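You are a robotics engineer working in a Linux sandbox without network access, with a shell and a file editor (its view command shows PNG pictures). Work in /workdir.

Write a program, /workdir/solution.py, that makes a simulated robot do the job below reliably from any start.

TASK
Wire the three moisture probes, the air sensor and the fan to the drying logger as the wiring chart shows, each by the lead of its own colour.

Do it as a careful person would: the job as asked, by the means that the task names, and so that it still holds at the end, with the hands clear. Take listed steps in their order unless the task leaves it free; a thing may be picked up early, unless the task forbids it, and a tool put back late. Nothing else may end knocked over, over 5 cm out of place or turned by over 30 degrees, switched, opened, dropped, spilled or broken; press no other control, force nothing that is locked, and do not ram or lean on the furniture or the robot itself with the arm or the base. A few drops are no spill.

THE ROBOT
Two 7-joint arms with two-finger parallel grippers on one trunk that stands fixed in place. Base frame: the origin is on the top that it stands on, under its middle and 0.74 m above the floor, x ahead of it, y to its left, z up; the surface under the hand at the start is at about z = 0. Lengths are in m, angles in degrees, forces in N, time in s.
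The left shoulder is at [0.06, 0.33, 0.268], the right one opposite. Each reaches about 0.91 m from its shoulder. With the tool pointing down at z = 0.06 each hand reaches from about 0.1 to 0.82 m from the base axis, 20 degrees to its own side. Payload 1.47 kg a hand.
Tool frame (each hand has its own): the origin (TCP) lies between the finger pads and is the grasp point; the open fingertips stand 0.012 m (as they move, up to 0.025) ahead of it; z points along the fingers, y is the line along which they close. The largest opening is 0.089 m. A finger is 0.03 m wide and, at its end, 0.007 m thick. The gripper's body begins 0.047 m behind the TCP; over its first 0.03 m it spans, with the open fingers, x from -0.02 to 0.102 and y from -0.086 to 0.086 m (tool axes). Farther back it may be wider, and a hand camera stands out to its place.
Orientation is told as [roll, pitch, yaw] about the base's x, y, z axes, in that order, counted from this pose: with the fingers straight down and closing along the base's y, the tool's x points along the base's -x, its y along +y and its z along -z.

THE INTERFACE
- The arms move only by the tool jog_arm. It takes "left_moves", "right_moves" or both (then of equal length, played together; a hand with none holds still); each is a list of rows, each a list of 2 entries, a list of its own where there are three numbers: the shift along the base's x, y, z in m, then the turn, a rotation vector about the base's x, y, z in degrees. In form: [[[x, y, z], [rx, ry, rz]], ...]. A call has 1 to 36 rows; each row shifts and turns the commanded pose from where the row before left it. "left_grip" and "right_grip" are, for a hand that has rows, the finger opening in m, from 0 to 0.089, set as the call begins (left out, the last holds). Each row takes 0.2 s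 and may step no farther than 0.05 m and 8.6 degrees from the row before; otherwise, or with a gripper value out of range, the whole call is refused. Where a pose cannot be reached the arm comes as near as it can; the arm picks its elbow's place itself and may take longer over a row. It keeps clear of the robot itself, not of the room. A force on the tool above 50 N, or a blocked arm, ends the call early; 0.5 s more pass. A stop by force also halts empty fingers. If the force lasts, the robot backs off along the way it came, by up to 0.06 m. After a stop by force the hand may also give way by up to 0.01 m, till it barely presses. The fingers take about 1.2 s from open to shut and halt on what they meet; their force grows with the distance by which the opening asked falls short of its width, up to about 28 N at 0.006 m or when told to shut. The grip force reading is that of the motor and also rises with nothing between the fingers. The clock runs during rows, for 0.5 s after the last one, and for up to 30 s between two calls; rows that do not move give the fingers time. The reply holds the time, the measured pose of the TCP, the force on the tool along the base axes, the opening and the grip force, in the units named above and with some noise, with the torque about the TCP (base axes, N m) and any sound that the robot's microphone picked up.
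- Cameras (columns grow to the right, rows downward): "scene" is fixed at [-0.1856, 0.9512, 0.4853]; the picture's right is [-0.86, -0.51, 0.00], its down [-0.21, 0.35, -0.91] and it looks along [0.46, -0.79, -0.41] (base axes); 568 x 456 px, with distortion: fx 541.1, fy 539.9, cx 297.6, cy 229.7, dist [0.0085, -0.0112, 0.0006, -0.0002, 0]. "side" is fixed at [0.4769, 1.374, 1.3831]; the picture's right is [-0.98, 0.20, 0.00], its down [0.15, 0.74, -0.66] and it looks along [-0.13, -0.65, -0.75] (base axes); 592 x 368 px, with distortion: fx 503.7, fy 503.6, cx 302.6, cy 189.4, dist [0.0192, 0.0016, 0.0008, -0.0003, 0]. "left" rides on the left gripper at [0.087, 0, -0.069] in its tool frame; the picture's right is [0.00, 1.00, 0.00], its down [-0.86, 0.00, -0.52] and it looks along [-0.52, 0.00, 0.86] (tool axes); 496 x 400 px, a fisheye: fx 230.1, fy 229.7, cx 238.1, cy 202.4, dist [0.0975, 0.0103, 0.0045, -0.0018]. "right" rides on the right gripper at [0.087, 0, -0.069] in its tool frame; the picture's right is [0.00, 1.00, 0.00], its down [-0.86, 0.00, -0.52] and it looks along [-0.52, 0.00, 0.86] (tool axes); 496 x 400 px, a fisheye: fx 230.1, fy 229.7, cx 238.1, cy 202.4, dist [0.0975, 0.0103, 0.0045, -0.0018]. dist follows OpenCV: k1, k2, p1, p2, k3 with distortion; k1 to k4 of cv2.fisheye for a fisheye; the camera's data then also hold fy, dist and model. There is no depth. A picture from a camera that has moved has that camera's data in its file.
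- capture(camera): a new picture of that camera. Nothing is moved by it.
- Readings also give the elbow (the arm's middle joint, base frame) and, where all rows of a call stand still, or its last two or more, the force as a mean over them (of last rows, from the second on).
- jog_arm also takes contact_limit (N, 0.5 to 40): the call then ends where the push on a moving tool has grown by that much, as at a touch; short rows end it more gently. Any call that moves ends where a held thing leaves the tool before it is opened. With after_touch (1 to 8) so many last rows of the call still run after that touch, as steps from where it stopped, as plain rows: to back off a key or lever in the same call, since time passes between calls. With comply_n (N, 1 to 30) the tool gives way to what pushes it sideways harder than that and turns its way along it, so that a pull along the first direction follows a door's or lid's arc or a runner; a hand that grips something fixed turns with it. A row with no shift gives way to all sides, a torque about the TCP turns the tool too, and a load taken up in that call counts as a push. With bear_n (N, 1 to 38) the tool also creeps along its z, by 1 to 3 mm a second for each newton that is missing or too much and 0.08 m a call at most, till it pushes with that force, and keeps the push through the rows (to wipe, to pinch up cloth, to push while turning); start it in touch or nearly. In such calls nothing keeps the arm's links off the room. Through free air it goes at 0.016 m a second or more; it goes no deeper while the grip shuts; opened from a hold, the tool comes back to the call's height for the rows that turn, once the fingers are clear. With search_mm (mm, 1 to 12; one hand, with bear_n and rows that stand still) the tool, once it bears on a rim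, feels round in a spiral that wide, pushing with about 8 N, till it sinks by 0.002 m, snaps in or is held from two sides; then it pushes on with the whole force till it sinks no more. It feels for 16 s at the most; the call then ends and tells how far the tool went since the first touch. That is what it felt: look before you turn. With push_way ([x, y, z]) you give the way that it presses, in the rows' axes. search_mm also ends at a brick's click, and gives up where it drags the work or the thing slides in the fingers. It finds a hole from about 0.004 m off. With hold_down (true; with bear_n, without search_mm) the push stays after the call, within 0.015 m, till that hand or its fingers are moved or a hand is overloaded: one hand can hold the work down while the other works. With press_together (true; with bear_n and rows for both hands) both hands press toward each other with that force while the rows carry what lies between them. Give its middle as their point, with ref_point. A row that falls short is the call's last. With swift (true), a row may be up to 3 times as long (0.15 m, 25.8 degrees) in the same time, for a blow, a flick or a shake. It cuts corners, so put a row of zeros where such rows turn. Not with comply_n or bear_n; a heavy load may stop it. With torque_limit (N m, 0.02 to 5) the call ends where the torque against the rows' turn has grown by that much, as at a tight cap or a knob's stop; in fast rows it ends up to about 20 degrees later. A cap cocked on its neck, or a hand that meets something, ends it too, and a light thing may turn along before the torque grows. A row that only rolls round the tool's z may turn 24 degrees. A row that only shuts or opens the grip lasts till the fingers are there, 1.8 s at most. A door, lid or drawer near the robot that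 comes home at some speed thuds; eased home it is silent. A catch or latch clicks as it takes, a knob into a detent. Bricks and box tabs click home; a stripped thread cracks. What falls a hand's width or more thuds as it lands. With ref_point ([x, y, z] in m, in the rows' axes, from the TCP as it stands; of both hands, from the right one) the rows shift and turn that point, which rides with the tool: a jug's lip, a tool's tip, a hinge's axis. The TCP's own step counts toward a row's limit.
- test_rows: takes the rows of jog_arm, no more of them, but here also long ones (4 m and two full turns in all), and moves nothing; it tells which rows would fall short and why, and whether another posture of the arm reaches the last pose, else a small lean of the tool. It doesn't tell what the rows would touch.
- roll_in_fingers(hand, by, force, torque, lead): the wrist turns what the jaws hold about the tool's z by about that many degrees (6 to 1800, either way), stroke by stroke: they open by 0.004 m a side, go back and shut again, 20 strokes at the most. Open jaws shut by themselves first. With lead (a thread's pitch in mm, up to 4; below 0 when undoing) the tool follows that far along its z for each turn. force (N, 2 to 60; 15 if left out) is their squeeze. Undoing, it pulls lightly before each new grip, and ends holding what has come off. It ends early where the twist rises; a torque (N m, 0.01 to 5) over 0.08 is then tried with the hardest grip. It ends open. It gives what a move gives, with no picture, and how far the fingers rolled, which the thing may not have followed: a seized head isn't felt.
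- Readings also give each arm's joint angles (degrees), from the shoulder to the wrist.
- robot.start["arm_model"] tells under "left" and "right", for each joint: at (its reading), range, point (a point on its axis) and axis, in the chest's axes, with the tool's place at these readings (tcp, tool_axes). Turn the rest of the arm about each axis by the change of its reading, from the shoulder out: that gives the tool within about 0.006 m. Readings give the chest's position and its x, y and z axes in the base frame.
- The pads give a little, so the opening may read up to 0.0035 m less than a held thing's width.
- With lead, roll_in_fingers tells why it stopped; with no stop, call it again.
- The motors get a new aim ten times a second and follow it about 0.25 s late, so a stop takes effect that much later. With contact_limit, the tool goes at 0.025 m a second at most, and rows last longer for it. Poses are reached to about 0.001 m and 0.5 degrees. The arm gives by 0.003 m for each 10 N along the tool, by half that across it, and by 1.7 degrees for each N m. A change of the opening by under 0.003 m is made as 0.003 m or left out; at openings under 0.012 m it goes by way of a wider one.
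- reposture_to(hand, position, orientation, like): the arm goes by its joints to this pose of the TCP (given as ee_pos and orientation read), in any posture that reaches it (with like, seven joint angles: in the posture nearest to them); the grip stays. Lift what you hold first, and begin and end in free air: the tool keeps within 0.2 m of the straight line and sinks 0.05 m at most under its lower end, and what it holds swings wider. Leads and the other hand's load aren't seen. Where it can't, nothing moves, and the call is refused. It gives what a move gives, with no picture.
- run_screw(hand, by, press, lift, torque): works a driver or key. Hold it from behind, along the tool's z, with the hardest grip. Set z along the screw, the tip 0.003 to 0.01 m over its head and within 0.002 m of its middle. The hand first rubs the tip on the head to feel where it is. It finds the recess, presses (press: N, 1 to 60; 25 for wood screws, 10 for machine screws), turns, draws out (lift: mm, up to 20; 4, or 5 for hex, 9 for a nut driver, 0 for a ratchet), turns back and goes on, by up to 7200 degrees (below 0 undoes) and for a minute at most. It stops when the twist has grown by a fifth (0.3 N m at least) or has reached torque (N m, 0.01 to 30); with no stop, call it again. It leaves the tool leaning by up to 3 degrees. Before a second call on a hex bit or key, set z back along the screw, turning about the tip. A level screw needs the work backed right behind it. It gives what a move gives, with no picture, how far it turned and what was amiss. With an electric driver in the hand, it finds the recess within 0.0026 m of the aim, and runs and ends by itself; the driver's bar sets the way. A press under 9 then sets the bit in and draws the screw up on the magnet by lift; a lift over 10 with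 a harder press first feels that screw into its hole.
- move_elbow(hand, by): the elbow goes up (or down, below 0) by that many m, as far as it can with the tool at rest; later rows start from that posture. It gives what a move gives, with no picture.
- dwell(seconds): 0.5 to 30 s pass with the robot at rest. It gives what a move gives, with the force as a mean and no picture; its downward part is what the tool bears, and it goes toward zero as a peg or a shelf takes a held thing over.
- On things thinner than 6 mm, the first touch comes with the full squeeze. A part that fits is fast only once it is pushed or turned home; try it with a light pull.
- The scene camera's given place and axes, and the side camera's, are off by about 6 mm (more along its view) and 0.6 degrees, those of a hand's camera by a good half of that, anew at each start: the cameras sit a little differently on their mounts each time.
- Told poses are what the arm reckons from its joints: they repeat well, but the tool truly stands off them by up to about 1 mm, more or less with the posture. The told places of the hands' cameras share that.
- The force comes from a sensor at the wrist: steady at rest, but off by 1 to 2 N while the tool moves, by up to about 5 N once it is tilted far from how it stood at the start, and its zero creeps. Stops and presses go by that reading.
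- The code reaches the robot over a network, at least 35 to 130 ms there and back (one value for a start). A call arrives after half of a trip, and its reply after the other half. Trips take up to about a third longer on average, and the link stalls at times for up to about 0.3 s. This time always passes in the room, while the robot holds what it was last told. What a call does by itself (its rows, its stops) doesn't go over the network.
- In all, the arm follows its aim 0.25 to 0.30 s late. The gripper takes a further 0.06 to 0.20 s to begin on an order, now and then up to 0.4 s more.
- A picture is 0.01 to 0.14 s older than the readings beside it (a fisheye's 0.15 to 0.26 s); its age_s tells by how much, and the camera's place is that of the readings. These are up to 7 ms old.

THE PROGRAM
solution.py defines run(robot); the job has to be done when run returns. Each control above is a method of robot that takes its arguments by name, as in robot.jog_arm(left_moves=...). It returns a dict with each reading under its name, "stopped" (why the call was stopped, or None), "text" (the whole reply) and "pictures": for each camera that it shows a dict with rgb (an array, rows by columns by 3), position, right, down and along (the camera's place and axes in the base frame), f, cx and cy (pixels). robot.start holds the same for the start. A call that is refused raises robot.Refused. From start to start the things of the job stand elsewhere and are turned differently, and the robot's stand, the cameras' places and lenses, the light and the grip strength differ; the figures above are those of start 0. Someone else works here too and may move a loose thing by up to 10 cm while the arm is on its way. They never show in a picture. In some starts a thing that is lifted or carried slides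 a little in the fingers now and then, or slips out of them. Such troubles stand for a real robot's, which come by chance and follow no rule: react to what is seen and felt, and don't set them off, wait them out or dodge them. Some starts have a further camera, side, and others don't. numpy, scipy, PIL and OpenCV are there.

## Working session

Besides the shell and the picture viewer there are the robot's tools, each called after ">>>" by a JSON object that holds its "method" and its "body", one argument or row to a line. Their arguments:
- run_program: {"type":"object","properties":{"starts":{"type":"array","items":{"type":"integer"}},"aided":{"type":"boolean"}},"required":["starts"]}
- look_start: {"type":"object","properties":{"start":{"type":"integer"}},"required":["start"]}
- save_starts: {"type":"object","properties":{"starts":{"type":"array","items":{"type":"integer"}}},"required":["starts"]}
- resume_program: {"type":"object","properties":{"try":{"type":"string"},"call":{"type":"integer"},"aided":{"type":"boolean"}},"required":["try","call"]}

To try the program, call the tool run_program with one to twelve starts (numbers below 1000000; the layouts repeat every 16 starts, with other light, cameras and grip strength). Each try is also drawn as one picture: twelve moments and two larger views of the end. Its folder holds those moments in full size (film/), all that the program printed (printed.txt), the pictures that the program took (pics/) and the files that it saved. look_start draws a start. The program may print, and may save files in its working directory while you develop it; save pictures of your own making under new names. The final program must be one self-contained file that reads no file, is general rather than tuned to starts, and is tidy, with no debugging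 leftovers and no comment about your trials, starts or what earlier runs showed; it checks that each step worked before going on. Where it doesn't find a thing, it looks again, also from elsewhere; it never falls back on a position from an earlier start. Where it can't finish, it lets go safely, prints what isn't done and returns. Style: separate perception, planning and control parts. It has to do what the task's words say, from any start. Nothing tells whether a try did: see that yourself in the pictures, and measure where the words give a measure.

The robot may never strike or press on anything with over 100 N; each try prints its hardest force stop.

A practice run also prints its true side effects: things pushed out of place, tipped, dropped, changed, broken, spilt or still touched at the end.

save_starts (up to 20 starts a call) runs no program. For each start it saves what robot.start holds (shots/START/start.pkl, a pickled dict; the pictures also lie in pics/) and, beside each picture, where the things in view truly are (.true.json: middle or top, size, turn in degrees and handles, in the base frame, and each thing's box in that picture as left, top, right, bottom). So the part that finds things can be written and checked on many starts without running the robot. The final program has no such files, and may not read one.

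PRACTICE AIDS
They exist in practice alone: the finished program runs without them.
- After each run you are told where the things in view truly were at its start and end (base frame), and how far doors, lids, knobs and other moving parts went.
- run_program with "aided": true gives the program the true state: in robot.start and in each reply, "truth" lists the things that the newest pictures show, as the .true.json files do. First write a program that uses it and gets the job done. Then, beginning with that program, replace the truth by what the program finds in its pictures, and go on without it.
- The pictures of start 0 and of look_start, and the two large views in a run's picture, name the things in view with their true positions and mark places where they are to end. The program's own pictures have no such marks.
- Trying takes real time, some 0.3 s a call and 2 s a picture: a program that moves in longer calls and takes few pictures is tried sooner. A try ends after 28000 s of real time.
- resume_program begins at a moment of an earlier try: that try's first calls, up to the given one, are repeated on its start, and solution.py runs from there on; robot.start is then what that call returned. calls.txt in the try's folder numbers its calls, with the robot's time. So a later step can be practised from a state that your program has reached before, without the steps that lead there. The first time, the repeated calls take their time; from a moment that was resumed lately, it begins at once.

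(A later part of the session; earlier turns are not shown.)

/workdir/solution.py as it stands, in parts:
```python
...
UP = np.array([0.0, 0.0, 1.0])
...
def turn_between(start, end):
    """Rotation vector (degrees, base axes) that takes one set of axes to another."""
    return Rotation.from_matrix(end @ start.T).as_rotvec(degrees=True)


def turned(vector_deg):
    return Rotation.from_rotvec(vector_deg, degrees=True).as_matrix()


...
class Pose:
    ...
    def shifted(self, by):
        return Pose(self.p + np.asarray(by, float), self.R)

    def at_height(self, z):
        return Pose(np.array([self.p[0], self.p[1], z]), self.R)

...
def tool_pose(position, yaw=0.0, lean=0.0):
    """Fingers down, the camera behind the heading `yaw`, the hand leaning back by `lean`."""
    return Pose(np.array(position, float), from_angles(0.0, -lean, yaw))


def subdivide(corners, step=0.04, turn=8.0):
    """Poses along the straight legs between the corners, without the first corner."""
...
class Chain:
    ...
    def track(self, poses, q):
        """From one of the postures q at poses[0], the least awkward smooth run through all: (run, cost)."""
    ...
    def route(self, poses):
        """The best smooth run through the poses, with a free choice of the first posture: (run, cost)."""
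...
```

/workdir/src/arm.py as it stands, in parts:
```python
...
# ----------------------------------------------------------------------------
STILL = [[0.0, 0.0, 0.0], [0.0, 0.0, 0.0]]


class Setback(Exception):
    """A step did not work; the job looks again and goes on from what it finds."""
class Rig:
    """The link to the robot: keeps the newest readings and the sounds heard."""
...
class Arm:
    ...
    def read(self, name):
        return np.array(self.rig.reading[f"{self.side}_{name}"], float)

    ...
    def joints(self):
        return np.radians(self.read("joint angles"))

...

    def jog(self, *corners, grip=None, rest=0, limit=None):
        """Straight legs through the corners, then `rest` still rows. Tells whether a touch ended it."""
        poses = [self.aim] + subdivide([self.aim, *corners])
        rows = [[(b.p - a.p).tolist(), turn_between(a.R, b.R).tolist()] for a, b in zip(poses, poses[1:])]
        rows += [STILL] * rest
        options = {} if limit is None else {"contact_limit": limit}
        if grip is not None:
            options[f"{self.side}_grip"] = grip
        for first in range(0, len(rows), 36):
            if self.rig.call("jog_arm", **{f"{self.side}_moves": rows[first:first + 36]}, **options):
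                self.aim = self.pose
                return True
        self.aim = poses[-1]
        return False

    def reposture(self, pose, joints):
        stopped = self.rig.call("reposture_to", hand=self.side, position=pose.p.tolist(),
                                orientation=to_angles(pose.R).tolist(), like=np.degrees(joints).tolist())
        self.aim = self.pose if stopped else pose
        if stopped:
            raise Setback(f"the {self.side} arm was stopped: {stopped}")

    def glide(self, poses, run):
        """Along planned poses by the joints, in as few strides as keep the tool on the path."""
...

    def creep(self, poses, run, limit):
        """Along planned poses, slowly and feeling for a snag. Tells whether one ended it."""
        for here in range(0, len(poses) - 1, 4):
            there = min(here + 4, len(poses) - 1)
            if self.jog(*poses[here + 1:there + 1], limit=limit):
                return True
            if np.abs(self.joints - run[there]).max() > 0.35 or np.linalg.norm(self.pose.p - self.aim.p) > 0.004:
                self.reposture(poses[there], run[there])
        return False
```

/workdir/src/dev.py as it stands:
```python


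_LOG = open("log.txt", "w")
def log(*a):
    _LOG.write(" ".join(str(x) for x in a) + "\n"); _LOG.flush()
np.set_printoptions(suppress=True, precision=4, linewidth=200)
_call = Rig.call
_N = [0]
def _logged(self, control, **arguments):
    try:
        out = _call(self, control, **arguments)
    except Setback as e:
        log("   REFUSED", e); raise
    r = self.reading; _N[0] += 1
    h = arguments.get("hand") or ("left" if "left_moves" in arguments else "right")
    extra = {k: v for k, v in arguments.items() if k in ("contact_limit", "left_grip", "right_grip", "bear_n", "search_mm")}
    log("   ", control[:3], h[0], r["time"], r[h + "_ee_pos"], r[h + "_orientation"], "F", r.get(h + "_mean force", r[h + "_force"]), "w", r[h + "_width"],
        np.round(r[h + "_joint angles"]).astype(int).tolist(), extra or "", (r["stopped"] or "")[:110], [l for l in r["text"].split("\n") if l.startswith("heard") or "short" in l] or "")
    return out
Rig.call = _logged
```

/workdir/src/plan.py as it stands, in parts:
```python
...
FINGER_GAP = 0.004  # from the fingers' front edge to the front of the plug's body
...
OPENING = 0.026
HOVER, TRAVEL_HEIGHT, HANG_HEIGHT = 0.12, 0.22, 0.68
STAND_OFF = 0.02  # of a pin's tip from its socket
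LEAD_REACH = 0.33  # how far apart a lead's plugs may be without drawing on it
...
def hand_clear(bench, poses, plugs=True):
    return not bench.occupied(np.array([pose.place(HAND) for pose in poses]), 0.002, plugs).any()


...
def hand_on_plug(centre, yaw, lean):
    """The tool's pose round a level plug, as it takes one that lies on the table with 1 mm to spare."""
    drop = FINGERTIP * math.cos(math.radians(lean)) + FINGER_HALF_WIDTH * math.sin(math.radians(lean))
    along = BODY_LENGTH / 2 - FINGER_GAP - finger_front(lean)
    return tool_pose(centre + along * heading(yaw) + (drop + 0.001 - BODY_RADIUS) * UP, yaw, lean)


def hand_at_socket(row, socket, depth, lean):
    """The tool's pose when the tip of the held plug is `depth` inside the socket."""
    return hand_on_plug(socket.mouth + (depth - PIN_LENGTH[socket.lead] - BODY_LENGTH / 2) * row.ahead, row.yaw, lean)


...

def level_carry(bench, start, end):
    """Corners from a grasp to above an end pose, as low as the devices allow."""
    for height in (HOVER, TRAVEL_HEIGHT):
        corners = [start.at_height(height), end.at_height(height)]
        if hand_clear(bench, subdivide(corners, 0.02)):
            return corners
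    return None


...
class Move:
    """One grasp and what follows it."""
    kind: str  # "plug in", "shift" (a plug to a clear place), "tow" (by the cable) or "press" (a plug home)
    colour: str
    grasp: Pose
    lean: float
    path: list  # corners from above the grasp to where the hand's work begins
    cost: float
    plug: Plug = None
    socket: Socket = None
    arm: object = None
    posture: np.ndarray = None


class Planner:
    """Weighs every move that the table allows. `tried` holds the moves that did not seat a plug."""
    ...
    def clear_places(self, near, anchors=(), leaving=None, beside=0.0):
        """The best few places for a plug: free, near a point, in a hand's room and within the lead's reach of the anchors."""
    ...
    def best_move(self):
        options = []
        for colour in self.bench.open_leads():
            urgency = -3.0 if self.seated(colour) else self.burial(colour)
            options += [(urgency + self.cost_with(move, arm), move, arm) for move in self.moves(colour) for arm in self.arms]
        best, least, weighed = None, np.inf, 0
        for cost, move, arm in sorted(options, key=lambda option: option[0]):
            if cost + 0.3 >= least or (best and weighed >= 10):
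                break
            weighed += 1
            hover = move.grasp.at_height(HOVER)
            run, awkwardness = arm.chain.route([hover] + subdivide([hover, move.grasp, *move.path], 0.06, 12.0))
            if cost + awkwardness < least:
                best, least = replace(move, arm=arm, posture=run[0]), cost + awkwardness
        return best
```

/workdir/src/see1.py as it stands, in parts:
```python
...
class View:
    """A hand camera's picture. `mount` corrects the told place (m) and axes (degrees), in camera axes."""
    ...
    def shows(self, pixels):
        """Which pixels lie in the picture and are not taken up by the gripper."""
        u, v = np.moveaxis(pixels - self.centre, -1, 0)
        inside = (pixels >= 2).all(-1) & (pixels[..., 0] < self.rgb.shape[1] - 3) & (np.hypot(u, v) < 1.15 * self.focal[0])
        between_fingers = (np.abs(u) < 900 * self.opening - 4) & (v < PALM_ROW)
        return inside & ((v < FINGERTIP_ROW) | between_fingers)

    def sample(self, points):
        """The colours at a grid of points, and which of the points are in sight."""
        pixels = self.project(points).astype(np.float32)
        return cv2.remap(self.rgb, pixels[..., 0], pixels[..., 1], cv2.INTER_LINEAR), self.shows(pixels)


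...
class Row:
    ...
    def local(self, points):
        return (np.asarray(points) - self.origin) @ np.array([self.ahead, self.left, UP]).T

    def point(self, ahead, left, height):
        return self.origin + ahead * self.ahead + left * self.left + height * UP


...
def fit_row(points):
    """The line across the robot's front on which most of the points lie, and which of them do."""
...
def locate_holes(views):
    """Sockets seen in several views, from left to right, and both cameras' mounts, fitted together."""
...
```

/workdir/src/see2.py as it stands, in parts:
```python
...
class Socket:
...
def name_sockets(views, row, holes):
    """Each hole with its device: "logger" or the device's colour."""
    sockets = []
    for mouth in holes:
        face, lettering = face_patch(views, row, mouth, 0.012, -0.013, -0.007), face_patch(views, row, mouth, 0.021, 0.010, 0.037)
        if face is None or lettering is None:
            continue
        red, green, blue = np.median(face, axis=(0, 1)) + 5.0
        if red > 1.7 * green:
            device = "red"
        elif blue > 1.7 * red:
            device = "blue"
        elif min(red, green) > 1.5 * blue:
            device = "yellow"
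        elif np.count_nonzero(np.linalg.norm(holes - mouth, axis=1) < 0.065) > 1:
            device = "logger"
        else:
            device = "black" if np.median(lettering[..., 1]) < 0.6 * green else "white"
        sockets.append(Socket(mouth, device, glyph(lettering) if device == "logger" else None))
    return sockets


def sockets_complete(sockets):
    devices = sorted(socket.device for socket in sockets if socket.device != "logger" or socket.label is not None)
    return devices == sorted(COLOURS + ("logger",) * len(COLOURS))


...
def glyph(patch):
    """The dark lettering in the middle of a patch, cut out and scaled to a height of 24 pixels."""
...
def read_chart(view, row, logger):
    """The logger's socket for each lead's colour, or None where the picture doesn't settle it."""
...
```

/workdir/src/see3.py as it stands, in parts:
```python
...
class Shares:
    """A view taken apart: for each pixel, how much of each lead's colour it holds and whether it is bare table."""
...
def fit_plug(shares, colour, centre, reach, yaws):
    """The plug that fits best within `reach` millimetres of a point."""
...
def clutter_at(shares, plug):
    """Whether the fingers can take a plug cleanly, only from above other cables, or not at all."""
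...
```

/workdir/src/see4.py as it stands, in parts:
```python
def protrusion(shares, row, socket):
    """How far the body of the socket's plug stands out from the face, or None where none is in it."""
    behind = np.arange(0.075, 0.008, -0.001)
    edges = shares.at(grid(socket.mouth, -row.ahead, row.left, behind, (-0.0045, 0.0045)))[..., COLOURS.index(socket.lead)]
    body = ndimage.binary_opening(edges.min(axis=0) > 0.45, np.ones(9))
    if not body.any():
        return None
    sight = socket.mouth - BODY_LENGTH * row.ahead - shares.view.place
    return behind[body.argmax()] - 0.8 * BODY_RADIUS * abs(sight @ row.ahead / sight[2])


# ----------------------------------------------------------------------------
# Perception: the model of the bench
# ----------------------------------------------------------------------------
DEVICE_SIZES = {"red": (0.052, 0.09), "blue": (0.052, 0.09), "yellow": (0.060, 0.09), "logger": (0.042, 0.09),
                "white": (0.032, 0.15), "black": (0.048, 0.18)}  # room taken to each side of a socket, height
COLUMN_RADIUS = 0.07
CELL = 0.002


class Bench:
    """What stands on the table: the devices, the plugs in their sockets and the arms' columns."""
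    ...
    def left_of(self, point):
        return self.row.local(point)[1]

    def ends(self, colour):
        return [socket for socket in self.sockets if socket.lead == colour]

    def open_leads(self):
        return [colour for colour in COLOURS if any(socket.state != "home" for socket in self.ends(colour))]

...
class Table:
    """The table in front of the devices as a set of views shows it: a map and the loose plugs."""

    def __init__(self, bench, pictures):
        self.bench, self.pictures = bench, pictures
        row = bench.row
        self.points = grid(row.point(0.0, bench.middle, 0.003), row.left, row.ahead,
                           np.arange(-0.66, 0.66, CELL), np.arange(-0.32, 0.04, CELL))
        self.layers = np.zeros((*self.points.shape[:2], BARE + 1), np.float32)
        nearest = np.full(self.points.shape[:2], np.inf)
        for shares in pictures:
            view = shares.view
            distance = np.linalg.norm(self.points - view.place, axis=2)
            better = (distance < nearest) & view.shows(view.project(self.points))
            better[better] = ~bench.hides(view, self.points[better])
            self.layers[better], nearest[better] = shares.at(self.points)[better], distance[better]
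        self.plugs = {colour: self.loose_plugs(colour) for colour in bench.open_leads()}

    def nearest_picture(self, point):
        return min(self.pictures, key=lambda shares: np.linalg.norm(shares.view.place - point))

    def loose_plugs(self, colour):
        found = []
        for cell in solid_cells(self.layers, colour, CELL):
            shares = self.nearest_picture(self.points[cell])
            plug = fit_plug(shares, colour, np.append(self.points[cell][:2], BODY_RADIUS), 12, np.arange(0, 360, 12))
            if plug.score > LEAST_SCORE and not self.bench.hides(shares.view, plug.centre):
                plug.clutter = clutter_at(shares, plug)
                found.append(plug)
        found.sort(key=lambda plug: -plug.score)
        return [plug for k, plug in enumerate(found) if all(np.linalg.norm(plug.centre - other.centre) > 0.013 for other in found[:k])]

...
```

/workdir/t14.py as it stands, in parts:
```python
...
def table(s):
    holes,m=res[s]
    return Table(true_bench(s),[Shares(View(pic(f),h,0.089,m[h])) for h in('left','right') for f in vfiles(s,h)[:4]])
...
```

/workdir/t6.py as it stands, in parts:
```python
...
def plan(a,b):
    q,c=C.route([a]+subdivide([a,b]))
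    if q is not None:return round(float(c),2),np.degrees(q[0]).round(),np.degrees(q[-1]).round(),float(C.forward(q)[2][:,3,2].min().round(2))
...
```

```bash
cd /workdir && python3 - <<'EOF'
s=open('src/plan.py').read()
s=s.replace('''def level_carry(bench, start, end):
    """Corners from a grasp to above an end pose, as low as the devices allow."""
    for height in (HOVER, TRAVEL_HEIGHT):
        corners = [start.at_height(height), end.at_height(height)]
''','''def round_columns(start, end):
    """Corners from one pose to another that keep the hand's camera off the arms' columns."""
    if abs(start.p[1] - end.p[1]) < 0.08:
        return [start, end]
    detour = [pose.shifted([COLUMN_LANE - pose.p[0], 0.0, 0.0]) for pose in (start, end) if pose.p[0] < COLUMN_LANE - 0.02]
    return [start, *detour, end]


def level_carry(bench, start, end):
    """Corners from a grasp to above an end pose, as low as the devices allow."""
    for height in (HOVER, TRAVEL_HEIGHT):
        corners = round_columns(start.at_height(height), end.at_height(height))
''')
s=s.replace('''STAND_OFF = 0.02  #''','''COLUMN_LANE = 0.27  # base x at which a hand passes the columns and has room to turn
STAND_OFF = 0.02  #''')
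s=s.replace("    arm: object = None\n    posture: np.ndarray = None\n","    arm: object = None\n")
s=s.replace('''            run, awkwardness = arm.chain.route([hover] + subdivide([hover, move.grasp, *move.path], 0.06, 12.0))
            if cost + awkwardness < least:
                best, least = replace(move, arm=arm, posture=run[0]), cost + awkwardness''','''            cost += arm.chain.route([hover] + subdivide([hover, move.grasp, *move.path], 0.06, 12.0))[1]
            if cost < least:
                best, least = replace(move, arm=arm), cost''')
open('src/plan.py','w').write(s)

s=open('src/arm.py').read()
s=s.replace('''    def jog(self, *corners, grip=None, rest=0, limit=None):
        """Straight legs through the corners, then `rest` still rows. Tells whether a touch ended it."""
        poses = [self.aim] + subdivide([self.aim, *corners])''','''    def jog(self, *corners, grip=None, rest=0, limit=None, step=0.04):
        """Straight legs through the corners, then `rest` still rows. Tells whether a touch ended it."""
        poses = [self.aim] + subdivide([self.aim, *corners], step)''')
i=s.index('    def creep(')
s=s[:i]+'''    def creep(self, corners, limit):
        """Through the corners, slowly and feeling for a snag."""
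        poses = [self.aim] + subdivide([self.aim, *corners])
        run = self.chain.track(poses, self.joints[None])[0]
        if run is None:
            raise Setback(f"the {self.side} arm cannot follow the path")
        for here in range(0, len(poses) - 1, 4):
            there = min(here + 4, len(poses) - 1)
            if self.jog(*poses[here + 1:there + 1], limit=limit):
                raise Setback(f"the {self.side} hand was held up: {self.rig.reading['stopped']}")
            if np.abs(self.joints - run[there]).max() > 0.35 or np.linalg.norm(self.pose.p - self.aim.p) > 0.004:
                self.reposture(poses[there], run[there])

    def settle(self, pose):
        """Exactly to a pose nearby in free air, and at rest."""
        self.aim = self.pose
        self.jog(pose, rest=3)
        if np.linalg.norm(self.pose.p - pose.p) > 0.004:
            raise Setback(f"the {self.side} arm fell short")

    def travel(self, pose, *onward):
        """Empty-handed over the devices to a pose, in a posture that can go on through the onward corners."""
        if self.aim.p[2] < TRAVEL_HEIGHT - 0.005:
            self.jog(self.aim.at_height(TRAVEL_HEIGHT))
        above = pose.at_height(max(pose.p[2], TRAVEL_HEIGHT))
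        later = subdivide([above, pose, *onward], 0.06, 12.0)
        way = [self.aim] + subdivide(round_columns(self.aim, above))
        run, cost = self.chain.track(way + later, self.joints[None])
        if cost > 0.8:
            leave, arrive = (Pose(np.array([COLUMN_LANE, end.p[1], 0.33]), end.R) for end in (self.aim, above))
            fresh_way = [arrive] + subdivide([arrive, above])
            fresh_run, fresh_cost = self.chain.route(fresh_way + later)
            if fresh_cost < cost - 0.4:
                self.jog(leave)
                self.reposture(arrive, fresh_run[0])
                way, run = fresh_way, fresh_run
        if run is None:
            raise Setback(f"the {self.side} arm cannot get there")
        self.glide(way, run)
        self.jog(pose, rest=2)

    def touch_down(self, pose):
        """Down to where the fingertips meet the table under a grasp pose, and 1 mm up. Tells how much higher that is."""
        if not self.jog(pose.shifted(0.008 * UP), limit=3.0):
            self.jog(pose.shifted(-0.005 * UP), limit=3.0, step=0.002)
        self.jog(self.aim.shifted(0.001 * UP), rest=1)
        return self.pose.p[2] - pose.p[2]

    def grip(self, narrowest, widest):
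        self.jog(grip=0.0, rest=5)
        if not narrowest < self.width < widest:
            raise Setback(f"the {self.side} fingers closed to {1000 * self.width:.1f} mm")

    def let_go(self):
        """Takes the load off, opens and rises."""
        self.jog(self.pose, rest=1)
        self.jog(grip=OPENING, rest=4)
        self.jog(self.aim.at_height(max(self.aim.p[2], HOVER)))
        self.jog(self.aim.at_height(max(self.aim.p[2], TRAVEL_HEIGHT)), grip=FULLY_OPEN, rest=2)


# ----------------------------------------------------------------------------
# Control: a plug into its socket
# ----------------------------------------------------------------------------
POKES = [(0, 0), (0, 2), (0, -2), (2, 0), (-2, 0), (0, 4), (2, 2), (-2, 2), (0, -4), (2, -2), (-2, -2), (0, 6)]  # mm left, up
GRIP_PUSH, FIRM_PUSH = 24.0, 42.0  # N: what the fingers carry by friction, and what they may give from behind


class Insertion:
    """Feels a plug into its socket. `at_mouth` is the tool's pose with the pin's tip at the mouth."""

    def __init__(self, arm, row, socket, at_mouth):
        self.arm, self.row, self.socket, self.at_mouth = arm, row, socket, at_mouth
        self.pin = PIN_LENGTH[socket.lead]
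        self.take_zero()

    def take_zero(self):
        self.zero_force, self.zero_torque = self.arm.force, self.arm.read("torque")
        self.sounds_before = len(self.arm.rig.sounds)

    @property
    def depth(self):
        return (self.arm.pose.p - self.at_mouth.p) @ self.row.ahead

    @property
    def snapped(self):
        return any("snap" in sound for sound in self.arm.rig.sounds[self.sounds_before:])

    def enter(self):
        """Pokes round the expected place till the pin's tip goes in."""
        arm, ahead = self.arm, self.row.ahead
        for left, up in POKES:
            spot = self.at_mouth.shifted((left * self.row.left + up * UP) / 1000)
            if arm.jog(spot.shifted(-0.005 * ahead), limit=4.0, step=0.004, rest=3):
                break
            self.take_zero()
            arm.jog(spot.shifted(0.4 * self.pin * ahead), limit=4.0, step=0.001)
            if arm.width < PLUG_WIDTHS[0]:
                break
            if self.depth > 0.2 * self.pin:
                return
            arm.jog(arm.aim.shifted(-0.005 * ahead))
        raise Setback(f"the {self.socket.lead} plug did not find its socket")

    def push(self, most_force, most_depth):
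        """Pushes straight in, giving way sideways, till the plug snaps home or a limit is reached."""
        arm, ahead = self.arm, self.row.ahead
        arm.jog(rest=3)
        for _ in range(60):
            pose, force = arm.pose, arm.force - self.zero_force
            if self.snapped or -force @ ahead > most_force or self.depth > most_depth:
                break
            sideways = force - (force @ ahead) * ahead
            lever = pose.p - self.socket.mouth - 0.3 * self.pin * ahead
            moment = arm.read("torque") - self.zero_torque + np.cross(lever, force)
            turn = 1.5 * (moment - (moment @ ahead) * ahead) + 0.5 * turn_between(pose.R, self.at_mouth.R)
            advance = 0.002 if np.linalg.norm(sideways) < 1.5 else 0.0
            shift = advance * ahead + 0.00035 * sideways + np.cross(np.radians(turn), lever)
            if arm.jog(Pose(arm.aim.p + shift, turned(turn) @ arm.aim.R), rest=3):
                break
        return self.snapped

    def push_from_behind(self):
        """With the fingers round the cable, pushes on the back of the plug's body."""
        arm, ahead = self.arm, self.row.ahead
        arm.jog(grip=0.0095, rest=6)
        self.take_zero()
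        butting = self.pin - BODY_LENGTH + FINGER_GAP
        arm.jog(arm.aim.shifted((butting - self.depth) * ahead), limit=4.0, step=0.0015)
        return self.push(FIRM_PUSH, butting + 0.003)

    def seat(self):
        """The held plug from in front of the socket to home. Tells whether it snapped in."""
        arm = self.arm
        self.enter()
        self.socket.state = "partly"
        if self.push(GRIP_PUSH, self.pin + 0.001):
            return True
        arm.jog(arm.pose, rest=1)
        arm.jog(grip=OPENING, rest=4)
        arm.jog(arm.aim.shifted(-(self.depth + BODY_LENGTH) * self.row.ahead), limit=4.0)
        return self.push_from_behind()
'''
s=s.replace('STILL = [[0.0, 0.0, 0.0], [0.0, 0.0, 0.0]]\n','STILL = [[0.0, 0.0, 0.0], [0.0, 0.0, 0.0]]\nFULLY_OPEN = 0.089\nPLUG_WIDTHS, CABLE_WIDTHS = (0.012, 0.0156), (0.0015, 0.006)\n')
open('src/arm.py','w').write(s)
EOF
cat > src/job.py <<'EOF'


# ----------------------------------------------------------------------------
# The job
# ----------------------------------------------------------------------------
MOST_MOVES = 36
SURVEY_SHIFTS = ((0.0, 0.0), (0.04, 0.1), (-0.07, -0.1))  # ahead, left: other places to look from


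class Job:
    def __init__(self, robot):
        self.rig = Rig(robot)
        self.arms = [Arm(self.rig, side) for side in ("left", "right")]
        self.at_work = sorted(self.arms, key=lambda arm: -arm.outward * arm.aim.p[1])
        self.bench, self.table, self.tried = None, None, []

    # Looking

    def park(self, but=None):
        for arm in [arm for arm in self.at_work if arm is not but]:
            arm.travel(tool_pose([0.25, 0.6 * arm.outward, 0.3], 30.0 * arm.outward))
        self.at_work = [but] if but else []

    def look(self, arm):
        picture = self.rig.robot.capture(camera=arm.side)["pictures"][arm.side]
        return View(picture, arm.side, arm.width, arm.mount)

    def look_from(self, stations):
        """Views from those of the (arm, pose) stations that can be reached."""
        views = []
        for arm in sorted(self.arms, key=lambda arm: arm not in self.at_work):
            poses = [pose for owner, pose in stations if owner is arm]
            while poses:
                poses.sort(key=lambda pose: -np.linalg.norm(pose.p - arm.aim.p))
                pose = poses.pop()
                try:
                    self.park(but=arm)
                    arm.travel(pose)
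                    views.append(self.look(arm))
                except Setback as setback:
                    print(f"A view is left out: {setback}.")
        return views

    def station(self, ahead, left, height, lean):
        """A pose to look from, with the arm that is best placed for it."""
        pose = tool_pose(self.bench.row.point(ahead, left, height), self.bench.row.yaw, lean)
        return max(self.arms, key=lambda arm: arm.outward * pose.p[1] + 0.24 * (arm in self.at_work)), pose

    def find_sockets(self):
        views = []
        for _, shift in SURVEY_SHIFTS:
            views += self.look_from([(arm, tool_pose([0.30, arm.outward * y + shift / 2, TRAVEL_HEIGHT], 0.0, 20.0))
                                     for arm in self.arms for y in (0.6, 0.4, 0.2, 0.0)])
            holes = locate_holes(views)[0]
            if len(holes) < 3:
                continue
            row, stations = fit_row(holes)[0], []
            for arm in self.arms:
                outward = arm.outward * row.local(holes)[:, 1]
                inner, outer = max(outward.min(), -0.15), max(outward.max() + 0.06, 0.0)
                for k, place in enumerate(np.linspace(inner, outer, max(3, round((outer - inner) / 0.12)))):
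                    stations.append((arm, tool_pose(row.point(-0.1, arm.outward * place - shift / 2, 0.14), row.yaw + 18.0 * (-1) ** k, 20.0)))
            views += self.look_from(stations)
            holes, mounts = locate_holes(views)
            row = fit_row(holes)[0]
            sockets = name_sockets(views, row, holes)
            if sockets_complete(sockets):
                for arm in self.arms:
                    arm.mount = mounts.get(arm.side, arm.mount)
                self.bench = Bench(row, sockets, [arm.chain.shoulder for arm in self.arms])
                return
        raise Setback("the sockets were not all found")

    def read_wiring(self):
        bench = self.bench
        for ahead, left in itertools.product((-0.03, -0.09), (-0.16, -0.06, -0.26, 0.06, 0.18)):
            for view in self.look_from([self.station(ahead, bench.middle + left, 0.34, 50.0)]):
                wiring = read_chart(view, bench.row, bench.logger)
                if wiring:
                    for socket in bench.sockets:
                        socket.lead = socket.device
                    for colour, socket in wiring.items():
                        socket.lead = colour
                    return
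        raise Setback("the wiring chart could not be read")

    def survey(self, ahead, left):
        """Looks over the whole table, and checks on the plugs that are in."""
        bench = self.bench
        pictures = [Shares(view) for view in self.look_from(
            [self.station(ahead - 0.02, bench.middle + left + offset, 0.24, -15.0) for offset in (-0.5, -0.25, 0.0, 0.25, 0.5)])]
        for socket in [socket for socket in bench.sockets if socket.state != "empty"]:
            seen = seating(nearest_picture(pictures, socket.mouth), bench.row, socket)
            if seen != "home":
                for view in self.look_from([self.station(-0.02, bench.left_of(socket.mouth), TRAVEL_HEIGHT, -15.0)]):
                    seen = seating(Shares(view), bench.row, socket)
            if seen != "home":
                socket.state = seen
        self.table = Table(bench, pictures)

    # Handling

    def take_plug(self, move):
        """Looks at the plug from close by and grips it. Tells how much higher than planned the hand holds it."""
        arm = move.arm
        shares = Shares(self.look(arm))
        plug = fit_plug(shares, move.colour, move.plug.centre, 10, move.plug.yaw + np.arange(-16, 17, 8))
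        clutter = clutter_at(shares, plug)
        grasp = hand_on_plug(plug.centre, plug.yaw, move.lean)
        if plug.score < LEAST_SCORE:
            raise Setback(f"the {move.colour} plug is not where it was seen")
        if clutter > (CLEAN if move.socket else AMONG_CABLES) or not hand_clear(self.bench, [grasp]):
            raise Setback(f"there is no room for the fingers at the {move.colour} plug")
        arm.settle(grasp.at_height(HOVER))
        if clutter == CLEAN:
            higher = arm.touch_down(grasp)
        else:
            arm.jog(grasp.shifted(0.004 * UP), limit=3.0, rest=1)
            higher = arm.pose.p[2] - grasp.p[2]
        if higher > (0.0025 if move.socket else 0.006):
            raise Setback(f"something lies under the fingers at the {move.colour} plug")
        arm.grip(PLUG_WIDTHS[0], PLUG_WIDTHS[1] if move.socket else 0.02)
        return higher

    def plug_in(self, move):
        arm, row = move.arm, self.bench.row
        higher = self.take_plug(move)
        arm.creep([arm.aim.at_height(HOVER), *move.path[1:]], 5.0)
        at_mouth = hand_at_socket(row, move.socket, 0.0, move.lean).shifted(higher * UP)
        arm.settle(at_mouth.shifted(-STAND_OFF * row.ahead))
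        return Insertion(arm, row, move.socket, at_mouth).seat()

    def shift(self, move):
        higher = self.take_plug(move)
        move.arm.creep([move.arm.aim.at_height(HOVER), *move.path[1:-1]], 5.0)
        move.arm.jog(move.path[-1].shifted((higher + 0.001) * UP), limit=3.0)

    def tow(self, move):
        arm = move.arm
        arm.settle(move.grasp.at_height(HOVER))
        if arm.touch_down(move.grasp) > 0.003:
            raise Setback(f"something lies under the fingers at the {move.colour} cable")
        arm.grip(*CABLE_WIDTHS)
        arm.creep(move.path, 4.0)

    def press(self, move):
        arm, row = move.arm, self.bench.row
        if arm.jog(move.grasp, limit=3.0, rest=3):
            raise Setback(f"something is in the way behind the {move.colour} plug")
        return Insertion(arm, row, move.socket, hand_at_socket(row, move.socket, 0.0, move.lean)).push_from_behind()

    def put_down(self, move):
        """Lays whatever the hand still holds on the table, as gently as it can."""
        arm, row = move.arm, self.bench.row
        if not CABLE_WIDTHS[0] < arm.width < 0.02 or arm.aim.p[2] < 0.04 or (move.socket and move.socket.state != "empty"):
            return
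        anchors = [socket.mouth for socket in self.bench.ends(move.colour) if socket.state != "empty"]
        places = Planner(self.table, self.arms, self.tried).clear_places(arm.aim.p * [1, 1, 0], anchors, move.colour)
        clear = arm.aim.shifted(min(0.0, -0.1 - row.local(arm.aim.p)[0]) * row.ahead)
        down = hand_on_plug(places[0][0], row.yaw, move.lean) if places else clear.at_height(move.grasp.p[2])
        if arm.jog(clear, clear.at_height(max(clear.p[2], HOVER)), down.at_height(HOVER), limit=6.0):
            down = arm.aim.at_height(down.p[2])
        arm.jog(down.shifted(0.001 * UP), limit=3.0)

    def perform(self, move):
        arm, seated = move.arm, False
        try:
            self.park(but=arm)
            arm.jog(grip=OPENING, rest=1)
            arm.travel(move.grasp.at_height(HOVER), move.grasp, *move.path)
            seated = {"plug in": self.plug_in, "shift": self.shift, "tow": self.tow, "press": self.press}[move.kind](move)
        except Setback as setback:
            print(f"Trying again: {setback}.")
            self.put_down(move)
        if seated:
            move.socket.state = "home"
        else:
            self.tried.append(move)
        arm.let_go()

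    def wire(self):
        self.park()
        self.find_sockets()
        self.read_wiring()
        in_vain = 0
        for _ in range(MOST_MOVES):
            self.survey(*SURVEY_SHIFTS[in_vain])
            if not self.bench.open_leads():
                return
            move = Planner(self.table, self.arms, self.tried).best_move()
            in_vain = 0 if move else in_vain + 1
            if in_vain == len(SURVEY_SHIFTS):
                raise Setback("no way was found to take hold of the remaining leads")
            if move:
                self.perform(move)


def run(robot):
    job = Job(robot)
    try:
        job.wire()
    except Setback as setback:
        print(f"Giving up: {setback}.")
    try:
        job.park()
    except Setback as setback:
        print(f"The hands are not parked: {setback}.")
    undone = job.bench.open_leads() if job.bench and job.table else COLOURS
    print(f"Not wired: the {', '.join(undone)} lead(s)." if undone else "All five leads are plugged in as the chart shows.")
EOF
python3 - <<'EOF'
s=open('/workdir/src/see4.py').read()
s=s.replace('''    return behind[body.argmax()] - 0.8 * BODY_RADIUS * abs(sight @ row.ahead / sight[2])
''','''    return behind[body.argmax()] - 0.8 * BODY_RADIUS * abs(sight @ row.ahead / sight[2])


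def seating(shares, row, socket):
    out = protrusion(shares, row, socket)
    return "empty" if out is None else "partly" if out > BODY_LENGTH + 0.009 else "home"


def nearest_picture(pictures, point):
    return min(pictures, key=lambda shares: np.linalg.norm(shares.view.place - point))
''')
s=s.replace('''    def nearest_picture(self, point):
        return min(self.pictures, key=lambda shares: np.linalg.norm(shares.view.place - point))

''','').replace("self.nearest_picture(self.points[cell])","nearest_picture(self.pictures, self.points[cell])")
open('/workdir/src/see4.py','w').write(s)
s=open('/workdir/src/see2.py').read()
s=s.replace('''        sockets.append(Socket(mouth, device, glyph(lettering) if device == "logger" else None))
    return sockets''','''        sockets.append(Socket(mouth, device, glyph(lettering) if device == "logger" else None))
    return [socket for socket in sockets if socket.device != "logger" or socket.label is not None]''')
s=s.replace('''    devices = sorted(socket.device for socket in sockets if socket.device != "logger" or socket.label is not None)
    return devices == sorted(COLOURS + ("logger",) * len(COLOURS))''','''    return sorted(socket.device for socket in sockets) == sorted(COLOURS + ("logger",) * len(COLOURS))''')
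open('/workdir/src/see2.py','w').write(s)
EOF
cat >> src/dev.py <<'EOF'

import pickle, time as _time, traceback
def _wrap(cls, name, after=None, before=None):
    f = getattr(cls, name) if isinstance(cls, type) else cls[name]
    def g(*a, **k):
        if before: before(*a, **k)
        out = f(*a, **k)
        if after: after(out, *a, **k)
        return out
    if isinstance(cls, type): setattr(cls, name, g)
    else: cls[name] = g
def print(*a): log("PRINT", *a)
_V = []
def _looked(v, job, arm):
    _V.append(v); log("LOOK", len(_V), arm.side, job.rig.reading["time"], arm.pose.p)
_wrap(Job, "look", _looked)
def _sockets(out, job):
    log("SOCKETS", [(s.device[:3], (s.mouth * 1000).round(1).tolist()) for s in job.bench.sockets], {a.side: np.r_[a.mount[:3] * 1000, a.mount[3:]].round(2).tolist() for a in job.arms})
_wrap(Job, "find_sockets", _sockets)
def _wiring(out, job):
    log("WIRING", [s.lead for s in job.bench.sockets]); pickle.dump(dict(row=(job.bench.row.origin, job.bench.row.yaw), sockets=[vars(s) for s in job.bench.sockets], mounts={a.side: a.mount for a in job.arms}), open("bench.pkl", "wb"))
_wrap(Job, "read_wiring", _wiring)
_S = [0]
def _survey(out, job, *a):
    _S[0] += 1
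    log("SURVEY", _S[0], job.rig.reading["time"], "".join(s.state[0] for s in job.bench.sockets), {c: [(p.centre[:2].round(3).tolist(), round(p.yaw), round(float(p.score), 2), p.clutter) for p in ps] for c, ps in job.table.plugs.items()})
    t = job.table; best = np.full(t.points.shape[:2], 9.0); im = np.zeros(t.points.shape, np.float32)
    for sh in t.pictures:
        rgb, ok = sh.view.sample(t.points); d = np.where(ok, np.abs(t.points[..., 1] - sh.view.place[1]), 9); k = d < best; im[k] = rgb[k]; best[k] = d[k]
    cv2.imwrite("map%02d.png" % _S[0], np.clip(im * 1.25, 0, 255).astype(np.uint8)[::-1, ::-1, ::-1])
_wrap(Job, "survey", _survey)
def _move(job, m):
    log("MOVE", job.rig.reading["time"], m.kind, m.colour, m.arm.side, "lean", m.lean, "at", m.grasp.p, "to", m.socket and (m.socket.device, m.socket.mouth), "hang" if len(m.path) > 6 else "", m.path[3].p if len(m.path) > 6 else m.path[-1].p)
_wrap(Job, "perform", before=_move)
_wrap(globals(), "protrusion", lambda out, sh, row, s: log("PROT", s.lead, s.device, out and round(out * 1000, 1)))
_wrap(Job, "take_plug", lambda out, job, m: log("TAKEN", round(out * 1000, 2), m.arm.width))
def _clut(out, sh, p):
    if sh.view.place[2] < 0.22: log("CLOSE", p.colour, p.centre, round(p.yaw, 1), round(p.score, 2), out)
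_wrap(globals(), "clutter_at", _clut)
_wrap(Insertion, "enter", lambda out, i: log("ENTERED", i.socket.lead, round(i.depth * 1000, 1)))
_wrap(Insertion, "push", lambda out, i, *a: log("PUSHED", i.socket.lead, out, a, round(i.depth * 1000, 1), (i.arm.force - i.zero_force).round(1)))
_run = run
def run(robot):
    import builtins
    try: _run(robot)
    except Exception: log(traceback.format_exc()); builtins.print(traceback.format_exc()[-400:])
    log("CPU", _time.process_time())
EOF
cat > build.sh <<'EOF'
#!/bin/bash
# ./build.sh [dev] [extra.py]
cd /workdir
cat src/{head,kinem,see1,see2,see3,see4,plan,arm,job}.py > solution.py
[ "$1" = dev ] && cat src/dev.py >> solution.py
[ -n "$2" ] && cat "$2" >> solution.py
python3 -c "import ast;ast.parse(open('solution.py').read())" && wc -l solution.py
EOF
chmod +x build.sh
cat > tmp/x1.py <<'EOF'
def _wire(self):
    self.park(); self.find_sockets()
    b=self.bench
    for ahead,left in ((-0.03,-0.16),(-0.03,-0.06),(-0.03,-0.26)):
        for v in self.look_from([self.station(ahead,b.middle+left,0.34,50.0)]):
            w=read_chart(v,b.row,b.logger); log("CHART",left,w and [b.logger.index(w[c]) for c in COLOURS])
    pickle.dump(dict(row=(b.row.origin,b.row.yaw),sockets=[vars(s) for s in b.sockets],mounts={a.side:a.mount for a in self.arms}),open("bench.pkl","wb"))
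Job.wire=_wire
EOF
./build.sh dev tmp/x1.py
```

```text
1450 solution.py
```

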